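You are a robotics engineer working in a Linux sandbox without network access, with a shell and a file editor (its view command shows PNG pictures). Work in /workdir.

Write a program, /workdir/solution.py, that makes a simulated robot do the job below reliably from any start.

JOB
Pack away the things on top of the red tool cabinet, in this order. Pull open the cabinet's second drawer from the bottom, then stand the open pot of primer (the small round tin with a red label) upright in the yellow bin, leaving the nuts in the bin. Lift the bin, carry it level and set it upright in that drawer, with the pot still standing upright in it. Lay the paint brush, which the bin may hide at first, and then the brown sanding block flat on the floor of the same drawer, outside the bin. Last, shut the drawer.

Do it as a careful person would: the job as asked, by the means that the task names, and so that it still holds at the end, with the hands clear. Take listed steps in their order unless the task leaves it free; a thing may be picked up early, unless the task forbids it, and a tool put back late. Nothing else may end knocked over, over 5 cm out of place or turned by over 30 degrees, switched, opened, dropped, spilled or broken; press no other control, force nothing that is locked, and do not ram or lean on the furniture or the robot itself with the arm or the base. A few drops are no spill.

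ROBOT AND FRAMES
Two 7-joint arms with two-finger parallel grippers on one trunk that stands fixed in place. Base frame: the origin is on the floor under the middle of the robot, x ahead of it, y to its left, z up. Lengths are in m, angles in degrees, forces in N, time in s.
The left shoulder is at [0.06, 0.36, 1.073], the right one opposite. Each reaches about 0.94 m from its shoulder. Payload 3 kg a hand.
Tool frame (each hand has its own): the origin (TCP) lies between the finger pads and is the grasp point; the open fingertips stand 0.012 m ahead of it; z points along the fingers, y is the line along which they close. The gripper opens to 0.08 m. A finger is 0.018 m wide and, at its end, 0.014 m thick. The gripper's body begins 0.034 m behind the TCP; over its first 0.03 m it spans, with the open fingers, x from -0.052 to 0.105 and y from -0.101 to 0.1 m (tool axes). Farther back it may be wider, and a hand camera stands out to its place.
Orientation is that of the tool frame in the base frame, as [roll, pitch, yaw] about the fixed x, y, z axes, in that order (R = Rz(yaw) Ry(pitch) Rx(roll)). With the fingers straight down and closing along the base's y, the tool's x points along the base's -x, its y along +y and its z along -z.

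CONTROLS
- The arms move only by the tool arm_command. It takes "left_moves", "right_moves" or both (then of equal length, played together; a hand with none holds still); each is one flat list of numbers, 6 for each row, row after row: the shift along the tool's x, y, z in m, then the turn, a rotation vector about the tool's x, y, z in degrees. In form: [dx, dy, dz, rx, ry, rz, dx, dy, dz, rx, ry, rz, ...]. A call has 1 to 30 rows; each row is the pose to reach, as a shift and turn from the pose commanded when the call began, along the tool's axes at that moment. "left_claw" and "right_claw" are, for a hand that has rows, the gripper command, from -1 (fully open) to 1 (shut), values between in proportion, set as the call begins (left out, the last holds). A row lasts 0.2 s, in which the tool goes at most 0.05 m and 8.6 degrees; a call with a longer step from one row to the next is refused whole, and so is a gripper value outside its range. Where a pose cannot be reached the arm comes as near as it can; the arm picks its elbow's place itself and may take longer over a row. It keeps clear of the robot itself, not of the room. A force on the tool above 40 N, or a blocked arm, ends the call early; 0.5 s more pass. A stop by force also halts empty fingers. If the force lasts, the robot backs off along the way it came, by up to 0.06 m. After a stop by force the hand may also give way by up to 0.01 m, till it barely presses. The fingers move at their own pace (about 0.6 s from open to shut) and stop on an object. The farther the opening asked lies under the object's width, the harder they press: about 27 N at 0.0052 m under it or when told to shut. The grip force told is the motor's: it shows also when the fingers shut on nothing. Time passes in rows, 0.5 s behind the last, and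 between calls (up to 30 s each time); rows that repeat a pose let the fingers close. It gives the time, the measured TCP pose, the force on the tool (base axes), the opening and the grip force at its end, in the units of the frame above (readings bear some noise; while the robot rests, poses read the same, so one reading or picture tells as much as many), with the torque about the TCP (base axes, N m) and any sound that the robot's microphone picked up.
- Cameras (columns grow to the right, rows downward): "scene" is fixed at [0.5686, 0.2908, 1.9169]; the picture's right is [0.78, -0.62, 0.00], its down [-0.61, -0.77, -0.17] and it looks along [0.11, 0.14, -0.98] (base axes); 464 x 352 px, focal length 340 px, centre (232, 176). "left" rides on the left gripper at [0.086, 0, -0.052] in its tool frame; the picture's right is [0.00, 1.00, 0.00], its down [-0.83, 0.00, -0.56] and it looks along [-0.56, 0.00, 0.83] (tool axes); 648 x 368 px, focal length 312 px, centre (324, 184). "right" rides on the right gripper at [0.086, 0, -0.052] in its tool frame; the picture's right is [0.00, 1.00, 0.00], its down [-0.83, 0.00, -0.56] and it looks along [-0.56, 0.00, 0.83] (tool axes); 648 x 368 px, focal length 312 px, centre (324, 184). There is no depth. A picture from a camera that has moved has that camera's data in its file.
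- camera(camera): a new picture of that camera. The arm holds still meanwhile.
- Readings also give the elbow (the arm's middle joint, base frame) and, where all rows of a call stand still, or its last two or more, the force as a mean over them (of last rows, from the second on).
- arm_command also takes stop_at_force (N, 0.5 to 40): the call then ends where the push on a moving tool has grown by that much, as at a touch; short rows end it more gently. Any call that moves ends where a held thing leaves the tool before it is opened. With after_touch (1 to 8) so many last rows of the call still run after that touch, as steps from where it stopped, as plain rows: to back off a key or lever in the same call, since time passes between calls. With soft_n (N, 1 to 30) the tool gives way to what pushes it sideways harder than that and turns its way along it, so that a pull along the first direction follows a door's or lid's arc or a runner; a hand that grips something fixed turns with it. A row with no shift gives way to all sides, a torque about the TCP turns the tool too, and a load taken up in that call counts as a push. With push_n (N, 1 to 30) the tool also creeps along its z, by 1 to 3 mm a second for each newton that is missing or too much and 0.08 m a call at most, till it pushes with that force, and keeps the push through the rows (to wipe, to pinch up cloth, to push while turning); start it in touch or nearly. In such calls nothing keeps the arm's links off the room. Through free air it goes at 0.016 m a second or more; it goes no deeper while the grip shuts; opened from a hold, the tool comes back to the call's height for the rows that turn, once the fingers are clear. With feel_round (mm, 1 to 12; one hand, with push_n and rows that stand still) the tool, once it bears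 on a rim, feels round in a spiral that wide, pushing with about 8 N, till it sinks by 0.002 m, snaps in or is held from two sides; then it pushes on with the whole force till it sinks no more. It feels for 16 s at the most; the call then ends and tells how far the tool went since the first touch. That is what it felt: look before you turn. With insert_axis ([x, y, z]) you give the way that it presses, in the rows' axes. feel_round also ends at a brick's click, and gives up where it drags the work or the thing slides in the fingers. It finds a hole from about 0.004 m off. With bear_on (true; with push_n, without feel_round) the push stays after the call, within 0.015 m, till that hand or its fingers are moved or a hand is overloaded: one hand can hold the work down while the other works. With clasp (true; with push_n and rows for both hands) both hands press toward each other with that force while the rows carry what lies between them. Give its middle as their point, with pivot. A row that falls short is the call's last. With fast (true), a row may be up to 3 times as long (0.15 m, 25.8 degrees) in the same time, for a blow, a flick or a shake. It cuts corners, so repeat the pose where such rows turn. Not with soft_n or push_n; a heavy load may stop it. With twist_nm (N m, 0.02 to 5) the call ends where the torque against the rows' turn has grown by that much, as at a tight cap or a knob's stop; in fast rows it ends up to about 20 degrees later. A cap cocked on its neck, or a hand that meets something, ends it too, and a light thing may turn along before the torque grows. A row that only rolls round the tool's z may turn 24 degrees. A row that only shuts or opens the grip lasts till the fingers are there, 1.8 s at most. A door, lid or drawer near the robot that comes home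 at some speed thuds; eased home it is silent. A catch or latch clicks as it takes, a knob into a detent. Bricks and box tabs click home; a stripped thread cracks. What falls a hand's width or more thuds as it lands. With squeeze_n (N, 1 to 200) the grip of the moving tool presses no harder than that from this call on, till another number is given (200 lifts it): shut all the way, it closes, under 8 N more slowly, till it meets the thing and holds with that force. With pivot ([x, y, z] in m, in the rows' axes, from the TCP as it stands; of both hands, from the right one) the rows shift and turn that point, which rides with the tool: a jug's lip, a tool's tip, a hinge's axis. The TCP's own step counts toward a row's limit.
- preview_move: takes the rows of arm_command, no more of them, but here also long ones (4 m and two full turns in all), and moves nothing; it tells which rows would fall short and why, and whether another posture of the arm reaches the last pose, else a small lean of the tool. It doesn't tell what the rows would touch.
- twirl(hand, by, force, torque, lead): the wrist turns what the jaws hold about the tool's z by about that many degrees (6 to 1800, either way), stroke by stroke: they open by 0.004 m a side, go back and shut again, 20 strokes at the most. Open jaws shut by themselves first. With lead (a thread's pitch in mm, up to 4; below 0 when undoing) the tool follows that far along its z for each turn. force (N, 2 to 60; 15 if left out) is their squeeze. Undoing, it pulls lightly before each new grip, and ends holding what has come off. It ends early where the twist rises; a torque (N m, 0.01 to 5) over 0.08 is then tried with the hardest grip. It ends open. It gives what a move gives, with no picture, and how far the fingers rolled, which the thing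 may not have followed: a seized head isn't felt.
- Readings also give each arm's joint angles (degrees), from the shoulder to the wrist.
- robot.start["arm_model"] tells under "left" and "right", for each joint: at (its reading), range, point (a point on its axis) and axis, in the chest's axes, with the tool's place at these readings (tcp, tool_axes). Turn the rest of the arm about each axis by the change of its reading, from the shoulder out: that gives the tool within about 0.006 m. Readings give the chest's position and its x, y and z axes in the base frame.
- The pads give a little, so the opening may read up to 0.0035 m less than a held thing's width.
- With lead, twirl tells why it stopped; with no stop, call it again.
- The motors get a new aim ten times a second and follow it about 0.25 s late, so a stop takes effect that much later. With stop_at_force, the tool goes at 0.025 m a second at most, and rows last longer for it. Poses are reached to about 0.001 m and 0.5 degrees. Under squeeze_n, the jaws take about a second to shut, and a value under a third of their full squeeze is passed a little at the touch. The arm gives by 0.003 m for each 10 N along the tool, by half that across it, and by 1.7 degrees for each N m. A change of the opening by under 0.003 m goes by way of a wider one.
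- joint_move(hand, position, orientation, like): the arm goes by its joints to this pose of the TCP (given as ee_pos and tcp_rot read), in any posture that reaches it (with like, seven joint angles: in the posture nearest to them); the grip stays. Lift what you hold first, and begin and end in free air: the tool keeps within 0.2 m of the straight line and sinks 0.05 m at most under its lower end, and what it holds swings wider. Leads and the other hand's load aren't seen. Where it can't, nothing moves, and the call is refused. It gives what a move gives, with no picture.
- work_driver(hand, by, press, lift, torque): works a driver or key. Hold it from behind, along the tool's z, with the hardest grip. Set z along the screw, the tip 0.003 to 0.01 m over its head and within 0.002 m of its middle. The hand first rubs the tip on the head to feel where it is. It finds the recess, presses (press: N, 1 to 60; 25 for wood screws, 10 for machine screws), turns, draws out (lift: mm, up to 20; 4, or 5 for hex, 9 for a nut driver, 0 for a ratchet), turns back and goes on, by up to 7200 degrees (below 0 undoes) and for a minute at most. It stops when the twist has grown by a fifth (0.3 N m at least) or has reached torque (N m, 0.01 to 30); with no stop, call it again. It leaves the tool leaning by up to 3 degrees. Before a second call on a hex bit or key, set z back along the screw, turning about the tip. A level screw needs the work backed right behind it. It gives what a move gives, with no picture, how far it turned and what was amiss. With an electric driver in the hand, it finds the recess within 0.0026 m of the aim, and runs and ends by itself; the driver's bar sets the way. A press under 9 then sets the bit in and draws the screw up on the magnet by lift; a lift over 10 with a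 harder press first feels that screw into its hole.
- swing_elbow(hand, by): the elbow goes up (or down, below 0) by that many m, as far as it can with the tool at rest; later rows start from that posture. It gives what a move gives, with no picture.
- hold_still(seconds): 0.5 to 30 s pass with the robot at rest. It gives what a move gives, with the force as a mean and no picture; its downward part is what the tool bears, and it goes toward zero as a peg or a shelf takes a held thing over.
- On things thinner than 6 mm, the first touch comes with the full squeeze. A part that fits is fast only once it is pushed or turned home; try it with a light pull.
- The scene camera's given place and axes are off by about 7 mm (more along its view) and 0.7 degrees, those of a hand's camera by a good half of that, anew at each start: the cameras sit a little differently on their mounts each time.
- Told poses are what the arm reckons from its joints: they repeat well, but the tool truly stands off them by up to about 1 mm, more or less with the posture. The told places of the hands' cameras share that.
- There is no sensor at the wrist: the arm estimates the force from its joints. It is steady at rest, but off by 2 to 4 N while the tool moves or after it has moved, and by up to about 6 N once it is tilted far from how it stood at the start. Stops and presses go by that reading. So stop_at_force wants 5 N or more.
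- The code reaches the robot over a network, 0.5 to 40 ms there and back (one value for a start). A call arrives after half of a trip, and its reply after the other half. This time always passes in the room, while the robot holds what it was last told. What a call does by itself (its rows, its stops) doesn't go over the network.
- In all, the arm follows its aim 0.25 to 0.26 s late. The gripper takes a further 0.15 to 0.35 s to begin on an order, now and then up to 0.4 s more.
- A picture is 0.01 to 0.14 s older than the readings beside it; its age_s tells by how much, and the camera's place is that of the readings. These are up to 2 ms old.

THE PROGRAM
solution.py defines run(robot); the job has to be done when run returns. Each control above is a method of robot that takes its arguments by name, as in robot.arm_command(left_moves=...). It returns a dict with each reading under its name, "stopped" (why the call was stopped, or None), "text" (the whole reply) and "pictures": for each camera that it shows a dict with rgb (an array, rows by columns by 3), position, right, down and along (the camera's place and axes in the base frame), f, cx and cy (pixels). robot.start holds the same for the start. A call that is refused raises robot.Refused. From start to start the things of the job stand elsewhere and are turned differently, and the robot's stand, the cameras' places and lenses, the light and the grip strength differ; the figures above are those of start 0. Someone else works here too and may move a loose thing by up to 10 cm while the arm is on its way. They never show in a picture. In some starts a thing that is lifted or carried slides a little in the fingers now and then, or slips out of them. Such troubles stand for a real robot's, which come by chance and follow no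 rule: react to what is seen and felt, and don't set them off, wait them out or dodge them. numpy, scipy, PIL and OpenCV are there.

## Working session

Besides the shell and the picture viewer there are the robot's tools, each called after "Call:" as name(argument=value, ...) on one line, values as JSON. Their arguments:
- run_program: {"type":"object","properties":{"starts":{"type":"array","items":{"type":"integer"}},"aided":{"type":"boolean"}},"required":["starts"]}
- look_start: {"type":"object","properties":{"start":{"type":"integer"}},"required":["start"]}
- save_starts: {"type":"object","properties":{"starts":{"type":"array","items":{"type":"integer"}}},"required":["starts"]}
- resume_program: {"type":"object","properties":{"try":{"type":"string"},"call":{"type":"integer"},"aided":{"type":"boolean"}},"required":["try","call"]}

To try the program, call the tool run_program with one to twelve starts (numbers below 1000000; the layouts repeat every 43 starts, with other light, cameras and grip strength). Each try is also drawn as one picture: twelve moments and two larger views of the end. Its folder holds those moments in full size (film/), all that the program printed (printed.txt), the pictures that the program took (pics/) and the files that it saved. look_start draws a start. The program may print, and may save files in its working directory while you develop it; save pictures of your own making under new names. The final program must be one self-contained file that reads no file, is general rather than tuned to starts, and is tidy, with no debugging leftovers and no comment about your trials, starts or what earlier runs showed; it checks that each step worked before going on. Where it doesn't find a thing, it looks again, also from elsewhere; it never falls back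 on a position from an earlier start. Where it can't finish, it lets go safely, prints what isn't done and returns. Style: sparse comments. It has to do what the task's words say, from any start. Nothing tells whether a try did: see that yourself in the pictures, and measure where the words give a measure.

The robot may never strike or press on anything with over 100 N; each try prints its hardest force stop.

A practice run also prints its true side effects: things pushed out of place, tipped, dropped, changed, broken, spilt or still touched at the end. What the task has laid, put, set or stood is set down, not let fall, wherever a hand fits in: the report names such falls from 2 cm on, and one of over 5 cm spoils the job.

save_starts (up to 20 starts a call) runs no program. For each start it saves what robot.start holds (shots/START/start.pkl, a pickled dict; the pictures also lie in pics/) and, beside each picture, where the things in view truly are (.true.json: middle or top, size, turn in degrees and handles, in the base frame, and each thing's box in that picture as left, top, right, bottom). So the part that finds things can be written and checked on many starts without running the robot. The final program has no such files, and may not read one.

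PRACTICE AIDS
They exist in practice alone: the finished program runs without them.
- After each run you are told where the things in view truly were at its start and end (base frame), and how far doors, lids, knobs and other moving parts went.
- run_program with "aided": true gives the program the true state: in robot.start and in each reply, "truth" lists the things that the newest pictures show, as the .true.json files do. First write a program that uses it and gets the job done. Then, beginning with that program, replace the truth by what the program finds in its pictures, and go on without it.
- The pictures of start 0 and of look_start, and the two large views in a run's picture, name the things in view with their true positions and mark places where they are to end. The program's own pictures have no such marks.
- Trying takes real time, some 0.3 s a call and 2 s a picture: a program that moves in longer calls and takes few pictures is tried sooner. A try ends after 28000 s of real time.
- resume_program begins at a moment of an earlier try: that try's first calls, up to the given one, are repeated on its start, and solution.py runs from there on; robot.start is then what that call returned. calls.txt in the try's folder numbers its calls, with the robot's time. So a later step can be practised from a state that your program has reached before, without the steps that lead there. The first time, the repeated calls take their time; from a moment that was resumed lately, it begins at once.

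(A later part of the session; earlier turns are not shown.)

```bash
cd /workdir && cat dev/p7_run.py
```

```text
class Job(Planner):
    """Does the steps in their order, and looks before and after each."""

    def __init__(self, robot):
        readings = dict(robot.start, **robot.hold_still(seconds=.5))
        super().__init__([Arm(robot, side, readings) for side in SIDES], [Pot(), Bin(), Brush(), Block()])
        self.robot, self.readings = robot, readings

    def go(self, arm, goals):
        """Moves an empty hand to one of some postures, wide of the loose things where it can."""
        goals = np.atleast_2d(goals)
        for grow in (.1, .04, .005, 0):
            space = Space(arm.kin, self.boxes(grow=grow), self.other(arm).body(), arm.riding())
            if grow == 0 or space.room(np.vstack([arm.q, goals])).min() > 0:
                way = space.route(arm.q, goals, 150 if grow else 1500)
                if way:
                    return arm.travel(way)
        raise Trouble(f"no free way for the {arm.side} arm")

    def choose_parking(self):
        """For each arm a folded posture that is out of the way and out of the scene camera's view."""
        eye = self.robot.start["pictures"]["scene"]["position"]
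        watched = apply(self.cabinet, [(x, y, z) for y in np.linspace(-.33, .33, 7) for x, z in (
            (.03, MAT), (.25, MAT), (.47, MAT), (-.3, HANDLE), (-.15, DRAWER_FLOOR))])
        lines = np.linspace(watched, eye, 30)
        for arm in self.arms:
            q = np.array([(a, b, 0, c, 0, 180 - b - c, d) for a in range(-90, 31, 15)
                          for b, c in ((-45, 150), (-60, 150), (-70, 150)) for d in (-60, 0, 60)], float)
            space = Space(arm.kin, furniture(self.cabinet, .375), np.zeros((0, 4)), arm.riding())
            centres, radii, _ = arm.kin.body(q, arm.riding())
            hidden = [(np.linalg.norm(lines[:, :, None] - c, axis=3) < radii).any((0, 2)).mean() for c in centres]
            inward = (np.sign(arm.kin.shoulder[1]) * centres[..., 1] - radii).min(1)
            forward = (apply(inv(self.cabinet), centres)[..., 0] + radii).max(1)
            cost = 8 * np.array(hidden) + 3 * strain(space.room(q)) + 3 * strain(inward, .2) + forward
            arm.parked = q[np.argmin(cost + np.abs(q - arm.q).sum(1) / 2000)]

    def park(self, *arms):
        for arm in sorted(arms or self.arms, key=lambda a: -a.T[0, 3]):
            if np.abs(arm.q - arm.parked).max() > 10:
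                self.go(arm, arm.parked)

    def looks_at(self, target, span, count):
        """Takes a hand camera to several places that see a target, and yields its arm at each."""
        used = []
        for _ in range(count):
            arm, postures = self.viewpoint(target, span, used) or (None, None)
            if arm is None:
                return
            self.park(self.other(arm))
            self.go(arm, postures)
            used.append((arm.T @ arm.mount)[:3, 3])
            yield arm

    def search(self, thing):
        """Looks for a thing with a hand camera from several sides. Tells whether it was seen."""
        LOG("SEARCH", thing.name)  #D
        hints = (thing, self.bin) if thing is self.pot else (thing,)
        spots = [(t.pose[:3, 3], .35) for t in hints if t.pose is not None][:1]
        spots.append((apply(self.cabinet, (.25, 0, MAT)), .45))
        if self.out > .15:
            spots.append((apply(self.cabinet, (.02 - self.out / 2, 0, DRAWER_FLOOR)), .45))
        return any(thing in self.eyes.survey(arm.side) for spot in spots for arm in self.looks_at(*spot, 3))

    def find(self, *things):
        self.park()
        seen = self.eyes.survey()
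        for thing in things:
            if thing not in seen and not self.search(thing):
                raise Trouble(f"the {thing.name} is not to be seen standing on the cabinet or in the drawer")

    def get_bearings(self):
        self.eyes.find_cabinet()
        self.choose_parking()
        self.park()
        if not any(self.eyes.find_cabinet() for _ in range(2)) or not any(
                map(self.eyes.measure_cabinet, self.looks_at(apply(self.cabinet, (.25, 0, MAT)), .47, 4))):
            raise Trouble("the tool cabinet was not found")
        self.park()
        self.eyes.align_scene()
        self.eyes.survey()
        for thing in self.things:
            if thing.pose is None:
                self.search(thing)

    def begin(self, stroke, opening):
        if stroke is None:
            raise Trouble("no arm can make the stroke")
        arm, _, q, note = stroke
        self.park(self.other(arm))
        arm.grip(opening)
        self.go(arm, q)
        return arm, note

    def inward(self, way):
        return shift(*self.cabinet[:3, 0] * way)

    def short_of(self, arm, T):
        """How much farther into the cabinet a tool pose lies than the hand."""
        return self.cabinet[:3, 0] @ (T - arm.T)[:3, 3]

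    def check_drawer(self):
        self.park()
        seen = self.eyes.drawer()
        OUT(self, seen)  #D
        if seen is not None and abs(seen + .006 - self.out) > .025:
            self.set_out(seen + .006)

    def run_drawer(self, stroke, out, opening, width, away):
        """Grips the handle or a side wall and runs the drawer to `out`."""
        arm, G = self.begin(stroke, opening)
        if not arm.slide(G, stop_at_force=10):
            arm.grip(0, soft_n=5, squeeze_n=12)
            arm.grip(0, squeeze_n=200)
            start = arm.T
            if width / 4 < arm.opening < width + .01:
                arm.slide(self.inward(self.out - out) @ start, step=.012)
            if width / 4 < arm.opening:
                self.set_out(self.out + self.short_of(arm, start))
            arm.grip(opening)
        arm.slide(away(arm.T))

    def draw_out(self, stroke, out):
        arm, (_, dipped, end, _) = self.begin(stroke, 0)
        if not arm.slide(dipped, stop_at_force=8):
            arm.slide(end, step=.012, angle=2)
            self.set_out(max(self.out, out + .004 + self.short_of(arm, end)))
        arm.slide(self.inward(.03) @ shift(z=.045) @ arm.T)

    @staticmethod
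    def first_stroke(plan, outs):
        return next(((stroke, out) for out in outs if (stroke := plan(out))), (None, 0))

    def open_drawer(self):
        self.get_bearings()
        for _ in range(6):
            if self.out < .11:
                self.run_drawer(*self.first_stroke(self.handle_stroke, (.16, .14, .12)), .06, .026,
                                lambda T: T @ shift(z=-.025))
            else:
                self.draw_out(*self.first_stroke(self.hook_stroke, (.365, .35, .335)))
            self.check_drawer()
            if self.out > .325:
                return
        raise Trouble("the drawer did not come open")

    def push_home(self, stroke):
        arm, (_, near, home) = self.begin(stroke, 0)
        clicked = False
        if not arm.slide(near, step=.01, angle=2):
            arm.slide(self.inward(.012) @ home, step=.0015, stop_at_force=15)
            clicked = "click" in self.readings["text"]
        self.set_out(max(0.0, self.short_of(arm, home) - (.01 if clicked else .002)))
        arm.slide(self.inward(-.025) @ arm.T, step=.008)

    def shut_drawer(self):
        self.find(*self.things)
        if [self.place_of(thing) for thing in self.things] != ["bin"] + ["drawer"] * 3:
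            raise Trouble("not all things lie where they belong")
        for _ in range(7):
            stroke = self.shut_stroke()
            if stroke:
                self.push_home(stroke)
            else:
                outs = [out for out in (.22, .24, .26, .29) if out < self.out - .02]
                self.run_drawer(*self.first_stroke(self.wall_stroke, outs), .034, .008, lambda T: shift(z=.04) @ T)
            self.check_drawer()
            if self.out < .003:
                return
        raise Trouble("the drawer did not shut")

    def drag(self, thing, stroke):
        arm, keys = self.begin(stroke, 0)
        before = thing.pose
        LOG("DRAG", thing.name)  #D
        if self.eyes.inspect(arm, thing) and np.less(gap(before, thing.pose), (.025, 10)).all():
            point = apply(inv(before), keys[2][:3, 3])
            above, touch, end = (shift(*apply(thing.pose, point) - keys[2][:3, 3]) @ T for T in keys[1:])
            if not arm.slide(above, stop_at_force=8):
                arm.slide(shift(z=-.008) @ touch, .004, stop_at_force=5)
                arm.slide(shift(z=arm.T[2, 3] - touch[2, 3]) @ end, .008, 2, push_n=8,
                          insert_axis=(-arm.T[2, :3]).tolist())
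                self.put(thing, shift(*(arm.T - touch)[:2, 3]) @ thing.pose)
            arm.slide(shift(z=.04) @ arm.T @ shift(z=-.02))

    def aim(self, thing, plan):
        """Takes the open hand over a thing and fits the plan to what it sees from there. Gives that plan, or None."""
        arm, planned = plan.arm, thing.pose
        self.park(self.other(arm))
        arm.grip(.08)
        self.go(arm, plan.trail[0])
        self.eyes.survey()
        for _ in range(3):
            if not self.eyes.inspect(arm, thing) or not np.less(gap(planned, thing.pose), (.03, 15)).all():
                return None
            plan = self.trace(thing, arm, plan.grasp, plan.place, plan.style, arm.q, guide=plan.trail)
            if plan is None or gap(planned, thing.pose)[0] < .01:
                break
            planned = thing.pose
            arm.slide(plan.path[0])
        return plan

    def take(self, thing, plan):
        """Grips a thing from the hover. Tells whether the fingers hold it."""
        arm, G = plan.arm, plan.path[plan.taken]
        if plan.grasp.opening < .08:
            arm.grip(plan.grasp.opening)
        if not arm.slide(plan.path[1], stop_at_force=8) and arm.slide(G, stop_at_force=8):
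            arm.slide(arm.T @ shift(z=-.001))
        if gap(arm.T, G)[0] < .007:
            arm.grip(0)
            if self.holds(plan):
                return True
        self.let_go(plan)
        thing.error = np.inf
        return False

    @staticmethod
    def holds(plan):
        return max(.0008, plan.grasp.width - .008) < plan.arm.opening < plan.grasp.width + .008

    @staticmethod
    def let_go(plan):
        plan.arm.grip(min(.08, plan.grasp.width + .025))
        plan.arm.slide(plan.arm.T @ shift(z=-.06))

    def advance(self, thing, plan, first, last):
        """Carries a thing along a part of its plan. Tells whether it got there in the fingers."""
        arm, part = plan.arm, slice(first + 1, last + 1)
        stopped = arm.carry(self.space(arm, self.boxes(without=thing)), plan.path[part], plan.trail[part])
        T = arm.T @ inv(plan.hold)
        self.put(thing, flat(*T[:3, 3], yaw_of(T)))
        HELD(self, thing, plan, "advance")  #D
        return not stopped and self.holds(plan)

    def levelled(self, thing, plan):
        """The plan with the hand rolled against the sag that the load has turned out to have."""
        hold = thing.hold(plan.grasp, plan.arm.opening)
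        path = [T if i <= plan.taken else T @ inv(plan.hold) @ hold for i, T in enumerate(plan.path)]
        result = self.space(plan.arm, self.boxes(without=thing)).retrace(plan.trail, path)
        return plan._replace(hold=hold, path=path, trail=result[1]) if result else plan

    def look_ahead(self, thing, plan):
        """Looks whether anything about the place of a held thing has been moved."""
        on_top = plan.place[2, 3] > MAT - .1
        near = [t for t in self.things if t is not thing and not self.rides(t, thing)
                and t.pose is not None and (t.pose[2, 3] > MAT - .1) == on_top]
        for camera in ("scene", plan.arm.side) if near else ():
            self.eyes.look_past(camera, thing, near)

    def replan(self, thing, plan, goal):
        """A plan from where a thing is held: to the same place if that is still good, else to another."""
        arm, place, fresh = plan.arm, plan.place, None
        if goal == "bin":
            place = min((T for _, T in self.places(thing, goal)), key=lambda T: gap(T, plan.place)[1], default=None)
        if place is not None:
            fresh = self.trace(thing, arm, plan.grasp, place, plan.style._replace(spin=0), arm.q, True,
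                               plan.trail[plan.over:])
        for other in dict.fromkeys([goal, "top"]):
            if fresh is None:
                LOG("REPLAN", other)  #D
                goal = other
                fresh = self.plan_move(thing, self.places(thing, goal, arm), [(0, arm, plan.grasp)], arm.q)
        return fresh, goal

    @staticmethod
    def set_down(thing, arm, height):
        """Lowers a thing that hangs about so high till it bears."""
        resting = shift(z=-height) @ arm.T
        for _ in range(3):
            before = arm.T[2, 3]
            stopped = arm.slide(shift(z=-.012) @ resting, step=.005, stop_at_force=5 + .9 * thing.weight)
            if not stopped or arm.T[2, 3] < resting[2, 3] + .008 or arm.T[2, 3] > before - .003:
                return

    def deliver(self, thing, plan, goal):
        """Lifts a gripped thing, carries it over its place, looks at that once more and sets it down."""
        arm, first, arrived = plan.arm, plan.taken + 1, False
        arm.slide(plan.path[first], step=.005, angle=1.5)
        HELD(self, thing, plan, "lifted")  #D
        plan = self.levelled(thing, plan)
        for _ in range(4):
            if self.holds(plan):
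                self.advance(thing, plan, first, plan.over)
            if not self.holds(plan):
                break
            self.look_ahead(thing, plan)
            fresh, goal = self.replan(thing, plan, goal)
            if fresh is None:
                break
            plan, first = fresh, 0
            if gap(plan.path[plan.over], arm.T)[0] < .025 and (arrived := self.advance(thing, plan, 0, plan.low)):
                break
        if self.holds(plan):
            self.set_down(thing, arm, LOWERING if arrived else self.drop_of(thing))
            HELD(self, thing, plan, "down")  #D
        thing.fell = not self.holds(plan)
        if arrived and not thing.fell:
            self.put(thing, plan.place, .006)
        else:
            self.put(thing, shift(z=-self.drop_of(thing)) @ thing.pose)
        self.let_go(plan)

    def drop_of(self, thing):
        """How high a held thing hangs over the mat or the drawer's floor."""
        x, _, z = apply(inv(self.cabinet), thing.pose[:3, 3])
        return z - (MAT if x > .03 and z > MAT - .1 else DRAWER_FLOOR)

    def move(self, thing, plan, goal):
        NOTE(self, thing, plan)  #D
        try:
            aimed = self.aim(thing, plan)
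        except Trouble:
            aimed = None
        if aimed and self.take(thing, aimed):
            self.deliver(thing, aimed, goal)
            thing.detours += goal == "top"
        else:
            LOG("FAILED", "aim" if not aimed else "take")  #D
            self.failed.append(plan.path[plan.taken])

    def bring(self, thing, goal):
        """Moves a thing to the bin or the drawer. One that fell there is taken up again and set down properly."""
        needed = (self.bin, self.pot) if thing in (self.bin, self.pot) else (thing,)
        for _ in range(16):
            self.find(*needed)
            if thing is self.bin and self.place_of(self.pot) != "bin":
                raise Trouble("the pot no longer stands in the bin")
            there, fell, thing.fell = self.place_of(thing) == goal, thing.fell, False
            if there and not fell:
                return
            if plan := self.plan_for(thing, goal):
                self.move(thing, plan, goal)
            elif there:
                return
            elif stroke := self.drag_stroke(thing):
                self.drag(thing, stroke)
            elif detour := self.plan_detour(thing, goal):
                self.move(*detour, "top")
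            else:
                raise Trouble(f"no arm can move the {thing.name}")
        raise Trouble(f"the {thing.name} did not get into the {goal}")

    def give_up(self):
        """Frees the hands; loads have been set down by then."""
        try:
            for arm in self.arms:
                if arm.parked is not None:
                    self.park(arm)
        except (Trouble, self.robot.Refused) as trouble:
            print(f"An arm stays where it is: {trouble}.")


def run(robot):
    job = Job(robot)
    steps = [("open the drawer", job.open_drawer),
             ("stand the pot in the bin", lambda: job.bring(job.pot, "bin")),
             ("set the bin in the drawer", lambda: job.bring(job.bin, "drawer")),
             ("lay the brush in the drawer", lambda: job.bring(job.brush, "drawer")),
             ("lay the sanding block in the drawer", lambda: job.bring(job.block, "drawer")),
             ("shut the drawer", job.shut_drawer)]
    for i, (_, step) in enumerate(steps):
        try:
            step()
        except (Trouble, robot.Refused) as trouble:
            job.give_up()
            print(f"Stopped: {trouble}. Not done: {', '.join(name for name, _ in steps[i:])}.")
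            return
    print("All things are packed away and the drawer is shut.")
```

```bash
cd /workdir && cat dev/p0_head.py dev/p3_arm.py dev/p4_things.py
```

```text
"""Packs the things on the red tool cabinet into its second drawer from the bottom."""
import itertools
from collections import namedtuple

import cv2
import numpy as np
from scipy.optimize import least_squares
from scipy.spatial.transform import Rotation

UP = np.array([0.0, 0.0, 1.0])
SIDES = ("left", "right")


# ---------------------------------------------------------------- geometry

def unit(v):
    v = np.asarray(v, float)
    return v / np.linalg.norm(v, axis=-1, keepdims=True)


def pose(p=(0, 0, 0), R=None):
    T = np.eye(4)
    T[:3, 3] = p
    if R is not None:
        T[:3, :3] = R
    return T


def shift(x=0.0, y=0.0, z=0.0):
    return pose((x, y, z))


def turn(axis, degrees):
    i, j = {"x": (1, 2), "y": (2, 0), "z": (0, 1)}[axis]
    c, s = np.cos(np.radians(degrees)), np.sin(np.radians(degrees))
    T = np.eye(4)
    T[i, i], T[i, j], T[j, i], T[j, j] = c, -s, s, c
    return T


def flat(x, y, z, yaw):
    return shift(x, y, z) @ turn("z", yaw)


def inv(T):
    return pose(-T[:3, :3].T @ T[:3, 3], T[:3, :3].T)


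def apply(T, points):
    return np.asarray(points, float) @ T[:3, :3].T + T[:3, 3]


def yaw_of(T):
    return np.degrees(np.arctan2(T[1, 0], T[0, 0]))


def wrap(degrees):
    return (degrees + 180.0) % 360.0 - 180.0


def gap(A, B):
    """Distance and angle between two poses."""
    cos = (np.trace(A[:3, :3].T @ B[:3, :3]) - 1) / 2
    return np.linalg.norm(A[:3, 3] - B[:3, 3]), np.degrees(np.arccos(np.clip(cos, -1, 1)))


def between(A, B, step=0.03, angle=6.0):
    """Poses on the straight way from A (left out) to B."""
    d, a = gap(A, B)
    n = int(max(1, np.ceil(d / step), np.ceil(a / angle)))
    w = Rotation.from_matrix(A[:3, :3].T @ B[:3, :3]).as_rotvec()
    return [pose(A[:3, 3] + (B[:3, 3] - A[:3, 3]) * k / n,
                 A[:3, :3] @ Rotation.from_rotvec(w * k / n).as_matrix()) for k in range(1, n + 1)]


def through(poses, step=0.03, angle=6.0):
    return [poses[0]] + [T for A, B in zip(poses, poses[1:]) for T in between(A, B, step, angle)]


def eased(poses):
    """Rows along some poses that gather and lose speed gently."""
    way = through(poses, .005, .9)
    t = np.linspace(0, 1, 2 + len(way) // 5)[1:]
    return [way[round(k)] for k in (len(way) - 1) * t * t * (3 - 2 * t)]


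def bends(path, i):
    """Whether a path turns a corner at one of its poses."""
    if not 0 < i < len(path) - 1:
        return False
    before, after = (path[i] - path[i - 1])[:3, 3], (path[i + 1] - path[i])[:3, 3]
    return before @ after < .75 * np.linalg.norm(before) * np.linalg.norm(after)


def level_way(keys, step=0.03, angle=7.0):
    """Upright poses through keys (x, y, z, yaw); a turn may exceed half a circle."""
    poses = [flat(*keys[0])]
    for a, b in zip(np.array(keys), np.array(keys[1:])):
        n = int(np.ceil(max(np.linalg.norm(b[:3] - a[:3]) / step, abs(b[3] - a[3]) / angle) - 1e-6))
        poses += [flat(*key) for key in np.linspace(a, b, n + 1)[1:]]
    return poses


def balls(radius, *corners, counts):
    """A grid of balls (x, y, z, r) between two corners."""
    axes = [np.linspace(a, b, n) for a, b, n in zip(*corners, counts)]
    return np.array([(*p, radius) for p in itertools.product(*axes)])


def moved(T, body):
    return np.column_stack([apply(T, body[:, :3]), body[:, 3]])


def pointing(x, y, z, yaw, tilt):
    """Fingers down, closing across `yaw`; a positive tilt raises the hand camera."""
    return flat(x, y, z, yaw) @ turn("y", 180 + tilt)


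def camera_pose(picture):
    return pose(picture["position"], np.transpose([picture[k] for k in ("right", "down", "along")]))


# ---------------------------------------------------------------- driving the robot

class Trouble(Exception):
    """A step did not work out."""


class Arm:
    """One arm of the real robot. `readings` is shared and always holds the newest reply."""

    def __init__(self, robot, side, readings):
        self.robot, self.side, self.readings = robot, side, readings
        self.kin = Kinematics(side, robot.start)
        self.parked = None
        self.mount = inv(self.T) @ camera_pose(robot.start["pictures"][side])

    def read(self, name):
        return np.array(self.readings[f"{self.side}_{name}"], float)

    @property
    def q(self):
        return self.read("joint angles")

    @property
    def T(self):
        return pose(self.read("ee_pos"), Rotation.from_euler("xyz", self.read("tcp_rot"), degrees=True).as_matrix())

    @property
    def opening(self):
        return float(self.read("grip_width"))

    def riding(self):
        return np.vstack([HAND_BALLS, finger_balls(self.opening)])

    def body(self, q=None):
        centres, radii, _ = self.kin.body(self.q if q is None else q, self.riding())
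        return np.column_stack([centres[0], radii])

    def call(self, control, **arguments):
        reply = getattr(self.robot, control)(**arguments)
        self.readings.update(reply)
        DBG(self, control, arguments, reply)  #D
        return reply["stopped"]

    def rows(self, poses, **options):
        """Plays tool poses as rows; tells why it stopped early, if it did."""
        for i in range(0, len(poses), 30):
            back, rows = inv(self.T), []
            for T in poses[i:i + 30]:
                D = back @ T
                rows += [*D[:3, 3], *Rotation.from_matrix(D[:3, :3]).as_rotvec(degrees=True)]
            stopped = self.call("arm_command", **{self.side + "_moves": [float(v) for v in rows]}, **options)
            if stopped:
                return stopped
        return None

    def slide(self, T, step=0.02, angle=4.0, **options):
        return self.rows(between(self.T, T, step, angle), **options)

    def grip(self, opening, **options):
        claw = float(np.clip(1 - opening / 0.04, -1, 1))
        self.call("arm_command", **{self.side + "_moves": [0.0] * 24, self.side + "_claw": claw}, **options)

    def step(self, q, depth=0):
        T = self.kin.tool(q)
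        try:
            return self.call("joint_move", hand=self.side, position=T[:3, 3].tolist(), like=q.tolist(),
                             orientation=Rotation.from_matrix(T[:3, :3]).as_euler("xyz", degrees=True).tolist())
        except self.robot.Refused as refusal:
            DBG(self, "refused", q, refusal)  #D
            if depth == 2:
                raise Trouble(f"the {self.side} arm refused a move: {refusal}")
            return self.step((self.q + q) / 2, depth + 1) or self.step(q, depth + 1)

    def travel(self, way):
        """Runs along a way in joint space, in pieces short enough for the robot to keep to it."""
        for a, b in zip(way, way[1:]):
            tips = self.kin.frames(np.linspace(a, b, 9))[:, 7, :3, 3]
            length = np.linalg.norm(np.diff(tips, axis=0), axis=1).sum()
            n = int(np.ceil(max(length / 0.16, np.abs(b - a).max() / 40) - .01))
            for q in np.linspace(a, b, n + 1)[1:]:
                stopped = self.step(q)
                if stopped:
                    raise Trouble(f"the {self.side} arm was stopped: {stopped}")

    def carry(self, space, path, trail):
        """Runs a path in smooth rows, and steers the elbow back to the trail where it would stray."""
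        i = 0
        while i < len(path):
            q, j = self.q[None], i
            while j < min(len(path), i + 10) and (j == i or not bends(path, j - 1)):
                q, arrived = self.kin.settle(q, path[j])
                spare, planned = space.room([q[0], trail[j]])
                if not arrived[0] or np.abs(q - trail[j]).max() > 14 or spare < min(planned - .005, .015):
                    break
                j += 1
            if j > i:
                stopped = self.rows(eased([self.T] + path[i:j]))
            else:
                try:
                    stopped = self.step(self.kin.settle(trail[i][None], path[i])[0][0])
                except Trouble:
                    stopped = self.slide(path[i])
            if stopped:
                return stopped
            i = max(j, i + 1)
        return None


# ---------------------------------------------------------------- the cabinet and the things
# The cabinet's frame lies on the floor under the middle of the handles: x into the cabinet, y to the left.

MAT, RIM, HANDLE, DRAWER_FLOOR = 0.96, 0.97, 0.545, 0.366
DRAWER_FRONT, WALL, WALL_TOP, NUTS = 0.044, 0.2985, 0.502, 0.013


def furniture(C, out):
    """Boxes round the cabinet with its drawer `out`. The first two are those that things stand on."""
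    D = C @ shift(x=-out)
    return [block(C, (.028, -.342, .05), (.49, .342, MAT)),
            block(D, (.03, -.3, .33), (.45, .3, DRAWER_FLOOR)),
            block(C, (.028, -.342, .9), (.042, .342, RIM)), block(C, (.477, -.342, .9), (.49, .342, RIM)),
            block(C, (.028, -.342, .9), (.49, -.328, RIM)), block(C, (.028, .328, .9), (.49, .342, RIM)),
            block(C, (-.005, -.29, .625), (.03, .29, .936)), block(C, (-.005, -.29, .05), (.03, .29, .33)),
            block(D, (-.005, -.29, .533), (.03, .29, .558)), block(D, (.028, -.315, .34), (.046, .315, .561)),
            block(D, (.03, -.306, .34), (.45, -.291, .507)), block(D, (.03, .291, .34), (.45, .306, .507)),
            block(C, (.08, -.41, .86), (.44, -.34, .95)),
            block(C, (-.225, -2, 0), (.52, -.5, .9)), block(C, (-.12, -1.2, .8), (.45, -.64, 1.6)),
            block(C, (.02, .54, 0), (.6, 1.5, 2.2)), block(C, (.62, -2, 0), (.8, 2, 2.5))]


Grasp = namedtuple("Grasp", "T opening width price")
RED, TAN, YELLOW, PALE, DARK, CABINET, UNSURE = range(7)


def corners(*spans):
    return np.array(list(itertools.product(*spans)), float)


def ring(radius, z, count=24):
    angles = np.linspace(0, 2 * np.pi, count, endpoint=False)
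    return np.column_stack([radius * np.cos(angles), radius * np.sin(angles), np.full(count, z)])


def tip_depth(tilt):
    """How far the fingertips reach below the grasp point."""
    return .012 * np.cos(np.radians(tilt)) + .009 * abs(np.sin(np.radians(tilt)))


def deepest(at, most, boxes):
    """The greatest depth, up to `most`, at which the hand of a grasp `at(depth)` keeps off some boxes."""
    depths = np.arange(most, .005, -.001)
    free = clearance([at(d) for d in depths], np.vstack([HAND_BALLS, HAND_EDGES]), boxes) > .004
    return depths[np.argmax(free)] if free.any() else depths[-1]


class Thing:
    """A loose thing. Its frame lies under its middle, x along its length.

    Each of its `looks` has convex parts, and how much each colour inside their outline speaks for it."""
    name, half, height, weight = "", (0, 0), 0.0, 0.0
    press_points, looks, period, least_fit = (), (), 360, .7

    def __init__(self):
        self.pose, self.error, self.fell, self.detours = None, np.inf, False, 0

    def hold(self, grasp, opening):
        """The tool's pose on the thing while that is carried level, the fingers standing so far open."""
        return grasp.T

    def outline(self):
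        return [part for parts, _ in self.looks for part in parts]

    def boxes(self, grow=0.0):
        x, y = self.half
        return [block(self.pose, (-x, -y, 0), (x, y, self.height), grow)]

    def balls(self):
        x, y = self.half
        counts = np.ceil(np.array([2 * x, 2 * y, self.height]) / .03).astype(int) + 1
        return balls(.007, (.006 - x, .006 - y, .007), (x - .006, y - .006, self.height - .007), counts=counts)


class Pot(Thing):
    name, half, height, weight, period = "pot", (.052, .052), .074, 3.5, 0
    looks = (([ring(.046, .074)], (1, 0, -.6, .6, -.3)),
             ([np.vstack([ring(.051, 0), ring(.051, .074)])], (1.5, 0, 0, 0, 0)))

    def boxes(self, grow=0.0):
        return [block(self.pose, (0, 0, 0), (0, 0, self.height), .052 + grow)]

    def balls(self):
        return np.insert(np.vstack([ring(.04, z, 15) for z in (.012, .037, .062)]), 3, .012, 1)

    def grasps(self):
        grasps, tin = [], [block(pose(), (0, 0, 0), (0, 0, self.height), .052)]
        for side, tilt in itertools.product((-1, 1), (-45, -38, -28, 0, 8, 15, 22, 30, 38, 45)):
            def at(depth):
                return pointing(0, side * .0495, self.height - depth, 0, tilt)

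            deep = deepest(at, .031 - tip_depth(tilt), tin)
            grasps += [Grasp(turn("z", yaw) @ at(depth), .034, .003, abs(tilt - 10) / 80 + 50 * (.019 - depth))
                       for depth in np.arange(deep, .0075, -.008) for yaw in range(0, 360, 20)]
        return grasps


class Bin(Thing):
    """Its low end points along x."""
    name, half, height, weight, least_fit = "bin", (.1175, .075), .125, 8.4, .55
    looks = (([np.vstack([corners(x, y, [0]) * (.113, .0715, 0), corners(x, y, [z]) * (.113 + z / 28, .0715 + z / 42, 1)])
               for x, y, z in (((-1, 1), (-1, 1), .07), ((-1, 1), (-1, -.95), .125), ((-1, 1), (.95, 1), .125),
                               ((-1, -.94), (-1, 1), .125))], (-.25, -.25, 1, -.5, -1)),)

    def boxes(self, grow=0.0):
        if grow:
            return super().boxes(grow)
        return [block(self.pose, (-.1175, -.075, 0), (.1175, -.068, .125)),
                block(self.pose, (-.1175, .068, 0), (.1175, .075, .125)),
                block(self.pose, (-.1175, -.075, 0), (-.1, .075, .125)),
                block(self.pose, (.108, -.075, 0), (.1175, .075, .072))]

    def hold(self, grasp, opening):
        """Held by a wall it sags, and more so the wider its weight pries the fingers."""
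        sag = np.clip(3.5 + 2000 * (opening - .003), 3.5, 11) * np.sign(grasp.T[1, 3])
        return pose(grasp.T[:3, 3], (turn("x", -sag) @ grasp.T)[:3, :3])

    def grasps(self):
        grasps, solid = [], [block(pose(), (-.1175, -.075, 0), (.1175, .075, self.height))]
        for side, yaw, tilt in itertools.product((-1, 1), (0, 180), (-10, 0, 10, 20, 28)):
            def at(depth):
                return pointing(0, side * .0695, self.height - depth, yaw, tilt)

            depth = deepest(at, .035 - tip_depth(tilt), solid)
            grasps.append(Grasp(at(depth), .03, .003, abs(tilt) / 40 + 50 * (.023 - depth)))
        return grasps


class Brush(Thing):
    """Its bristles point along x."""
    name, half, height, weight = "brush", (.11, .026), .017, 0.5
    press_points = ((.035, 0, .016), (-.07, 0, .017))
    looks = (([np.vstack([corners([x], (-y, y), (.005, .012)) for x, y in part]) for part in (
        ((-.111, .005), (-.102, .013), (-.086, .0165), (-.04, .0105)), ((-.04, .0105), (-.025, .0115)),
        ((-.025, .0115), (-.0065, .02), (.0165, .0245)))], (1, 0, 0, 0, -1)),
             ([corners((.018, .054), (-.025, .025), (.002, .015))], (-1, 0, 0, .7, -.1)))

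    def grasps(self):
        return [Grasp(pointing(x, 0, .001 + tip_depth(tilt), yaw, tilt), opening, width, price + abs(tilt) / 80)
                for x, opening, width, price in ((.035, .08, .05, 0), (-.075, .065, .03, .25))
                for yaw in (0, 180) for tilt in (-12, 0, 12, 24, 36)]


class Block(Thing):
    name, half, height, weight, period = "sanding block", (.055, .031), .03, 0.5, 180
    looks = (([corners((-.0545, .0545), (-.0305, .0305), (.003, .028))], (-.5, 1, 0, -.3, -1)),)
    press_points = ((0, 0, .03),)

    def grasps(self):
        return [Grasp(pointing(0, 0, tip + tip_depth(tilt), yaw, tilt), .08, .061, 20 * tip + abs(tilt) / 80)
                for tip in (.003, .014) for yaw in (0, 180) for tilt in (-12, 0, 12, 24, 36)]
```

```bash
cd /workdir && cat dev/p6_job.py
```

```text
# ---------------------------------------------------------------- the job

Plan = namedtuple("Plan", "cost arm grasp hold place style path trail taken over low")
Style = namedtuple("Style", "lift pull spin aside")
HOVER, LOWERING = 0.09, 0.03


class Planner:
    """Plans moves from what is known of the room."""

    def __init__(self, arms, things):
        self.arms, self.things = arms, things
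        self.pot, self.bin, self.brush, self.block = things
        self.cabinet, self.out, self.failed = None, 0.0, []

    def other(self, arm):
        return self.arms[1 - self.arms.index(arm)]

    def place_of(self, thing):
        if thing.pose is None:
            return None
        if thing is self.pot and self.bin.pose is not None:
            local = apply(inv(self.bin.pose), thing.pose[:3, 3])
            if (np.abs(local) < (*self.bin.half, .03)).all():
                return "bin"
        return "drawer" if thing.pose[2, 3] < MAT - .1 else "top"

    def rides(self, thing, carrier):
        return thing is self.pot and carrier is self.bin and self.place_of(thing) == "bin"

    def put(self, thing, T, error=np.inf):
        """Notes a thing's pose, or with None that it is lost."""
        if self.rides(self.pot, thing):
            self.put(self.pot, None if T is None else T @ inv(thing.pose) @ self.pot.pose)
        thing.pose, thing.error = T, error

    def set_out(self, out):
        for thing in self.things:
            if thing.pose is not None and thing.pose[2, 3] < MAT - .1:
                thing.pose = shift(*self.cabinet[:3, 0] * (self.out - out)) @ thing.pose
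        self.out = out

    def boxes(self, without=None, grow=0.0):
        """The obstacles. Things on the mat may be grown, and then one that is lost fills the whole mat."""
        boxes = furniture(self.cabinet, self.out)
        for thing in self.things:
            if thing.pose is None:
                boxes += [block(self.cabinet, (.03, -.34, MAT), (.49, .34, MAT + thing.height))] * (grow > 0)
            elif thing is not without and not self.rides(thing, without):
                boxes += thing.boxes(grow if self.place_of(thing) == "top" else 0.0)
        return boxes

    def space(self, arm, boxes, riding=HAND_BALLS):
        other = self.other(arm)
        return Space(arm.kin, boxes, other.body(other.parked), riding)

    def tool_gaps(self, poses, boxes, riding):
        """Clearance of the hand, and of fingers and load, which may touch what things stand on."""
        return np.minimum(clearance(poses, np.vstack([HAND_BALLS, HAND_EDGES]), boxes + STAND),
                          clearance(poses, riding, boxes[2:] + STAND))

    def best_stroke(self, strokes, boxes, enough=8):
        """Of (price, arm, path, note), the best that an arm can run without steering: arm, path, posture, note."""
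        found = []
        for price, arm, path, note in sorted(strokes, key=lambda s: s[0]):
            space = self.space(arm, boxes)
            if len(space.postures(path[-1], 24)):
                result = space.follow(space.postures(path[0], 36), path)
                if result:
                    found.append((price + result[0], arm, path, result[1][0], note))
                    if len(found) == enough:
                        break
        return min(found, key=lambda f: f[0])[1:] if found else None

    def across_drawer(self):
        """Arms with places across the drawer's width, priced by how well they lie for the arm."""
        for arm, y in itertools.product(self.arms, (-.2, -.1, 0, .1, .2)):
            aside = abs(y - apply(inv(self.cabinet), arm.kin.shoulder)[1])
            yield abs(aside - .25) / 4 + abs(y) / 5, arm, y

    def handle_stroke(self, out):
        strokes = []
        for (price, arm, y), yaw, roll in itertools.product(self.across_drawer(), (0, -28, 28), (90, -90)):
            G = self.cabinet @ flat(-self.out, y, HANDLE, yaw) @ turn("y", 98) @ turn("z", roll + 180)
            end = shift(*self.cabinet[:3, 0] * (self.out - out)) @ G
            strokes.append((price + abs(yaw) / 400, arm, through([G @ shift(z=-.04), G, end @ shift(z=-.025)]), G))
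        return self.best_stroke(strokes, self.boxes(), 16)

    def hook_stroke(self, out):
        """Shut fingers dip in behind the drawer's front and draw it on."""
        strokes, start = [], DRAWER_FRONT + .026 - self.out
        for (price, arm, y), first, last, spin in itertools.product(
                self.across_drawer(), (-10, -22), (0, 15, 30), (0, 180)):
            keys = [self.cabinet @ pointing(x, y, z, 0, tilt) @ turn("z", spin) for x, z, tilt in (
                (start, .595, first), (start, .547, first), (DRAWER_FRONT + .009 + last / 7000 - out, .547, last))]
            keys.append(shift(*self.cabinet[:3, 0] * .03 + .045 * UP) @ keys[-1])
            strokes.append((price + (last - first) / 400, arm, through(keys), keys))
        return self.best_stroke(strokes, self.boxes(), 12)

    def wall_stroke(self, out):
        """The fingers pinch a side wall of the drawer and run it in to `out`."""
        strokes, way, boxes = [], self.out - out, self.boxes()
        for side, x, tilt, spin in itertools.product((-1, 1), (-.055, -.08, -.11), (-20, -10, 0, 12, 25), (0, 180)):
            G = self.cabinet @ pointing(x - way, side * WALL, WALL_TOP - .008, 0, tilt) @ turn("z", spin)
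            if self.tool_gaps([G, G @ shift(z=-.03), G @ shift(z=-.06)], boxes, finger_balls(.034)).min() > .004:
                end = shift(*self.cabinet[:3, 0] * way) @ G
                path = through([G @ shift(z=-.06), G, end, shift(z=.04) @ end])
                strokes += [(abs(tilt) / 200 + np.linalg.norm(G[:2, 3] - arm.kin.shoulder[:2]) / 8, arm, path, G)
                            for arm in self.arms]
        return self.best_stroke(strokes, furniture(self.cabinet, 0)[:8] + boxes[12:], 16)

    def shut_stroke(self):
        """Shut fingertips push the handle home, leaning further back as it goes in."""
        strokes = []
        for (price, arm, y), first, (last, spin) in itertools.product(
                self.across_drawer(), (-48, -25, -5, 8, 18), ((-48, 0), (-72, 180))):
            keys = [self.cabinet @ pointing(x, y, HANDLE + (.002 if tilt < -20 else -.004), 0, tilt)
                    @ shift(.009, 0, -.012) @ turn("z", spin)
                    for x, tilt in ((-self.out - .028, first if self.out > .08 else last),
                                    (-min(self.out, .025) - .004, last), (-.002, last))]
            touching = shift(*self.cabinet[:3, 0] * .02) @ keys[0]
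            if min(self.tool_gaps(keys[0], self.boxes(), finger_balls(0))[0],
                   clearance(touching, np.vstack([HAND_BALLS, HAND_EDGES]), self.boxes())[0]) > .005:
                strokes.append((price + (first - last) / 400, arm, through(keys), keys))
        return self.best_stroke(strokes, furniture(self.cabinet, 0), 12)

    def drag_stroke(self, thing):
        """A fingertip presses on a thing that lies too far off for a grasp and draws it nearer."""
        strokes, boxes, outline = [], self.boxes(without=thing), thing.balls()
        for arm, point, veer, tilt, length in itertools.product(
                self.arms, thing.press_points, (0, -25, 25, -50, 50), (20, 35, 45, 52), (.16, .1, .05)):
            p = apply(thing.pose, point)
            outward = p - arm.kin.shoulder
            heading = np.degrees(np.arctan2(outward[1], outward[0]))
            way = -length * turn("z", heading + veer)[:3, 0]
            slid = [shift(*way * k) @ thing.pose for k in (.2, .4, .6, .8, 1)]
            gaps = clearance([thing.pose] + slid, outline, boxes[2:])
            reach = np.linalg.norm((outward + way)[:2])
            if gaps[1:].min() < min(gaps[0], .015) or gaps[-1] < .015 or not self.on_mat(slid[-1], outline):
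                continue
            keys = [pointing(*q, heading + 180, t) @ shift(.009, 0, -.012) for q, t in (
                (p + .05 * UP + .1 * way + turn("z", heading)[:3, 0] * -tilt / 1500, tilt), (p + .012 * UP, tilt),
                (p, tilt), (p + way, max(10, tilt - 220 * length)))]
            price = 4 * max(reach - .68, 0) + tilt / 100 + abs(veer) / 200 + 3 * abs(point[0]) + strain(gaps[-1], .05)
            if reach < .9 and self.tool_gaps(keys, boxes, finger_balls(0)).min() > .002:
                strokes.append((price, arm, through(keys), keys))
        return self.best_stroke(strokes, boxes, 5)

    def on_mat(self, T, outline):
        corners = apply(inv(self.cabinet) @ T, outline[:, :3])
        return (np.abs(corners[:, :2] - (.26, 0)) < (.205, .315)).all()

    def places_in_bin(self):
        return [(0.0, self.bin.pose @ flat(0, 0, NUTS, yaw)) for yaw in range(0, 360, 10)]

    def places_in_drawer(self, thing):
        """Priced so that the bin takes the far end and each thing leaves room for the next."""
        front = DRAWER_FRONT - self.out
        later = [t for t in (self.brush, self.block) if self.place_of(t) == "top"]
        shoulders = [apply(inv(self.cabinet), self.nearest_arm(t.pose).kin.shoulder)[1] for t in later]
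        far_end = -np.sign(np.mean(shoulders)) if later else 1.0
        places = []
        for x, y, yaw in itertools.product(front / 2 + np.arange(-.06, .061, .03) - .002, np.arange(-.21, .211, .02),
                                           range(0, 360, 90 if thing is self.bin else 30)):
            T = self.cabinet @ flat(x, y, DRAWER_FLOOR, yaw)
            if thing is self.bin:
                price = 4 * (.21 - far_end * y)
            else:
                price = abs(np.sin(np.radians(2 * yaw))) / 8
            places.append((price + abs(x - front / 2), T))
        places = self.free_places(thing, places)
        if thing is self.brush and self.block in later:
            spots = np.array([T for _, T in self.free_places(self.block, self.places_in_drawer(self.block))])
            hands = spots @ pointing(0, 0, .017, 0, 0)
            hands = hands[self.tool_gaps(hands, self.boxes(), finger_balls(.08)) > .012]
            outline = np.vstack([finger_balls(.08), moved(pointing(0, 0, .017, 0, 0), self.block.balls())])
            x, y = thing.half
            places = [(price + 2 * strain((clearance(hands, outline, [block(T, (-x, -y, 0), (x, y, .1))]) > .02).mean()
                                          if len(hands) else 0, .4), T) for price, T in places]
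        return places

    def places_on_top(self, thing, arm):
        """Other free places on the mat, priced by their distance from the arm that is to take the thing on."""
        places, outline = [], thing.balls()
        for x, y, spin in itertools.product(np.arange(.11, .42, .03), np.arange(-.27, .271, .03), range(-90, 91, 15)):
            T = flat(*apply(self.cabinet, (x, y, MAT)), yaw_of(thing.pose) + spin)
            reach = np.linalg.norm((T[:3, 3] - arm.kin.shoulder)[:2])
            way = np.linalg.norm(T[:3, 3] - thing.pose[:3, 3])
            if self.on_mat(T, outline) and (way > .035 or thing is self.bin and abs(spin) > 20):
                places.append((8 * max(reach - .66, 0) + way, T))
        return self.free_places(thing, places, ample=.05)

    def free_places(self, thing, places, ample=.025):
        gaps = clearance([T for _, T in places], thing.balls(), self.boxes(without=thing)[2:])
        return [(price + strain(g, ample), T) for (price, T), g in zip(places, gaps) if g > .01]

    def nearest_arm(self, T):
        return min(self.arms, key=lambda arm: np.linalg.norm(T[:3, 3] - arm.kin.shoulder))

    def carry_way(self, arm, A, B, style):
        """Upright poses of a thing from A to over B, and from there to just above B."""
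        a, b, yaw = A[:3, 3], B[:3, 3], yaw_of(A)
        end = yaw + wrap(yaw_of(B) - yaw) + style.spin
        inward = unit((arm.kin.shoulder - a) * (1, 1, 0))
        height = style.lift + (MAT if max(a[2], b[2]) > MAT - .1 else DRAWER_FLOOR)
        keys = [(*a, yaw)]
        if a[2] < height - .008:
            keys += [(*a[:2], min(a[2] + .02, height), yaw), (*(a + style.pull * inward)[:2], height, yaw)]
        height = keys[-1][2]
        if a[2] > MAT - .1 > b[2]:
            y = np.clip(apply(inv(self.cabinet), b)[1] + style.aside, -.24, .24)
            keys.append((*apply(self.cabinet, (-.165, y, height)), (yaw + 2 * end) / 3))
            height = .58
        keys.append((*b[:2], height, end))
        return level_way(keys), level_way([keys[-1], (*b[:2], b[2] + LOWERING, end)])[1:]

    def trace(self, thing, arm, grasp, place, style, start=None, held=False, guide=None):
        """The whole course of one way to move a thing, or None. It begins at the hover unless the thing is held."""
        boxes = self.boxes(without=thing)
        over, down = self.carry_way(arm, thing.pose, place, style)
        riding = np.vstack([finger_balls(grasp.width), moved(inv(grasp.T), thing.balls())])
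        gaps = self.tool_gaps([T @ grasp.T for T in over + down], boxes, riding)
        if (gaps < np.minimum(.007, gaps[0] - .001 + .004 * np.arange(len(gaps)))).any():
            return None
        hold = thing.hold(grasp, arm.opening if held else grasp.width)
        G, rest = thing.pose @ grasp.T, place @ hold
        reach = [arm.T] if held else through([G @ shift(z=-HOVER), G])
        carried = reach + [T @ hold for T in over[1:] + down]
        path = carried + through([rest, rest @ shift(z=-.06)])
        space = self.space(arm, boxes)
        if not all(len(arm.kin.postures(T, 30)) for T in path[::2]):
            return None
        starts = space.postures(path[0], 40) if start is None else arm.kin.settle(start[None], path[0], 8)[0]
        result = space.follow(starts, path, free=range(len(reach) + (not held), len(carried)))
        if result is None and guide is not None:
            result = space.retrace(guide, path)
        if result is None:
            return None
        cost = result[0] + strain(gaps, .03).mean() + len(path) / 150
        if thing.press_points and self.bin.pose is not None:
            cost += strain(min(np.linalg.norm((T - self.bin.pose)[:2, 3]) for T in over) - .12, .15)
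        return Plan(cost, arm, grasp, hold, place, style, path, result[1],
                    len(reach) - 1, len(carried) - len(down) - 1, len(carried) - 1)

    def grips(self, thing):
        """The ways in which an arm can take a thing where it stands, as (price, arm, grasp)."""
        boxes, grasps, found = self.boxes(without=thing), thing.grasps(), []
        poses = thing.pose @ np.array([g.T for g in grasps])
        fingers = finger_balls(max(g.opening for g in grasps))
        gaps = np.min([self.tool_gaps(poses @ shift(z=-d), boxes, fingers) for d in (0, .03, .06)], 0)
        for arm in self.arms:
            space = self.space(arm, boxes)
            for grasp, G, spare in zip(grasps, poses, gaps):
                if spare > .002:
                    room = space.best_room(G, G @ shift(z=-HOVER))
                    if room > 0:
                        tried = sum(np.less(gap(G, F), (.03, 20)).all() for F in self.failed)
                        found.append((grasp.price + strain(spare, .02) + strain(room, .04) + tried, arm, grasp))
        return found

    def styles(self, thing, place):
        into_bin = thing is self.pot and abs(place[2, 3] - MAT) > .005
        lifts = (.16, .145) if into_bin else (.04, .06, .145)
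        asides = (0, -.15, .15) if place[2, 3] < MAT - .1 else (0,)
        change = wrap(yaw_of(place) - yaw_of(thing.pose))
        spins = (0, -360 * np.sign(change)) if abs(change) > 60 else (0,)
        return [Style(lift, pull, spin, aside) for pull, aside in itertools.product((.02, .1), asides)
                for spin in spins for lift in lifts]

    def plan_move(self, thing, places, grips, start=None, effort=70):
        """The best way found to take a thing to one of the priced places. With `start` it is held already."""
        if not places or not grips:
            return None
        boxes = self.boxes(without=thing)
        spaces = {arm: self.space(arm, boxes) for arm in self.arms}
        spots = np.array([T for _, T in places])
        yaws = yaw_of(spots.transpose(1, 2, 0))
        gaps = np.array([self.tool_gaps(spots @ grasp.T, boxes, finger_balls(min(.08, grasp.width + .025)))
                         for _, _, grasp in grips])
        prices = np.add.outer([g[0] for g in grips], [p[0] for p in places])
        prices += strain(gaps, .02) + np.abs(wrap(yaws - yaw_of(thing.pose))) / 600
        queue, best = np.where(gaps > .005, prices, np.inf), None
        while effort > 0:
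            g, p = np.unravel_index(np.argmin(queue), queue.shape)
            if queue[g, p] + .45 >= (best.cost if best else np.inf):
                break
            _, arm, grasp = grips[g]
            plan, styles = None, self.styles(thing, spots[p])
            over = shift(z=min(MAT + styles[0].lift - spots[p, 2, 3], .2)) @ spots[p]
            room = spaces[arm].best_room(spots[p] @ grasp.T, over @ grasp.T)
            if room > 0:
                plan = next(filter(None, (self.trace(thing, arm, grasp, spots[p], style, start, start is not None)
                                          for style in styles)), None)
            effort -= .03 if room <= 0 else 5 if plan else 2
            if plan:
                plan = plan._replace(cost=prices[g, p] + plan.cost + strain(room, .03))
                best = plan if best is None or plan.cost < best.cost else best
            alike = np.exp(-np.linalg.norm(spots[:, :3, 3] - spots[p, :3, 3], axis=1) / .08
                           - np.abs(wrap(yaws - yaws[p])) / 30)
            queue[g] += alike * (.4 if room > 0 else .1)
            queue[g, p] = np.inf
        return best

    def can_fill(self, arm, bin_pose):
        """How freely the arm could lower the pot into a bin that stands there."""
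        space = self.space(arm, furniture(self.cabinet, self.out))
        poses = [bin_pose @ pointing(.05, 0, .079, yaw, 10) for yaw in (90, -90)]
        return max(space.best_room(T, shift(z=.135) @ T) for T in poses)

    def out_of_the_way(self, places, thing, ample):
        """The places, made dearer where they lie between a thing and its nearest arm."""
        p = thing.pose[:3, 3]
        wrist = p + .6 * ample * unit((self.nearest_arm(thing.pose).kin.shoulder - p) * (1, 1, 0))
        return [(price + 8 * max(ample - np.linalg.norm(T[:3, 3] - wrist), 0), T) for price, T in places]

    def places_for_bin(self, arm):
        """Places on the mat where an arm can fill the bin."""
        places = sorted(self.out_of_the_way(self.places_on_top(self.bin, arm), self.pot, .28), key=lambda p: p[0])
        return [(price + strain(room, .08), T) for price, T in places[:300] if (room := self.can_fill(arm, T)) > .02]

    def places(self, thing, goal, arm=None):
        if goal == "bin":
            return self.places_in_bin() if self.bin.pose is not None else []
        if goal == "drawer":
            return self.places_in_drawer(thing)
        return self.places_on_top(thing, arm or self.nearest_arm(thing.pose))

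    def plan_for(self, thing, goal):
        return self.plan_move(thing, self.places(thing, goal), self.grips(thing))

    def detours(self, thing, goal):
        """Things whose move on the mat may open the way for a thing, each with places for it."""
        if goal == "bin":
            for arm in self.arms:
                yield self.bin, self.places_for_bin(arm)
                if arm is self.nearest_arm(thing.pose) or self.can_fill(arm, self.bin.pose) > 0:
                    yield thing, self.places_on_top(thing, arm)
        elif thing is self.brush and self.place_of(self.block) == "top":
            yield self.block, self.out_of_the_way(self.places(self.block, "top"), thing, .22)
        else:
            yield thing, self.places(thing, "top")

    def plan_detour(self, thing, goal):
        """The thing to move on the mat first, with its plan, such that the way to the goal is best after it."""
        found = []
        for other, places in self.detours(thing, goal):
            plan = self.plan_move(other, places, self.grips(other))
            if plan:
                before = other.pose, other.error
                self.put(other, plan.place)
                after = self.plan_for(thing, goal)
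                self.put(other, *before)
                found.append((plan.cost + (after.cost if after else 10) + 3 * other.detours, other, plan))
        return min(found, key=lambda f: f[0])[1:] if found else None

    def viewpoint(self, target, span, used=()):
        """An arm and its postures that aim the hand camera at a target from `span` away, far from used places."""
        boxes, options = self.boxes(), []
        for arm, heading, lean in itertools.product(self.arms, range(0, 360, 30), (-30, -15, 0, 15, 30)):
            T = pointing(0, 0, 0, yaw_of(self.cabinet) + heading, 34 - lean)
            eye = target - span * (T @ arm.mount)[:3, 2]
            T = shift(*eye - (T @ arm.mount)[:3, 3]) @ T
            ray = np.linspace(eye, target, 20)[:-2]
            if min(distance(ray, box).min() for box in boxes[:17] + STAND) > .01:
                space = self.space(arm, boxes, arm.riding())
                q = space.postures(T, 24)
                if len(q):
                    price = strain(space.room(q)) + np.abs(q - arm.q).sum(1) / 800 + abs(lean) / 100
                    price += abs(np.sin(np.radians(heading))) + sum(3 * strain(np.linalg.norm(eye - e), .3) for e in used)
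                    options.append((price.min(), arm, q[np.argsort(price)[:3]]))
        return min(options, key=lambda o: o[0])[1:] if options else None
```

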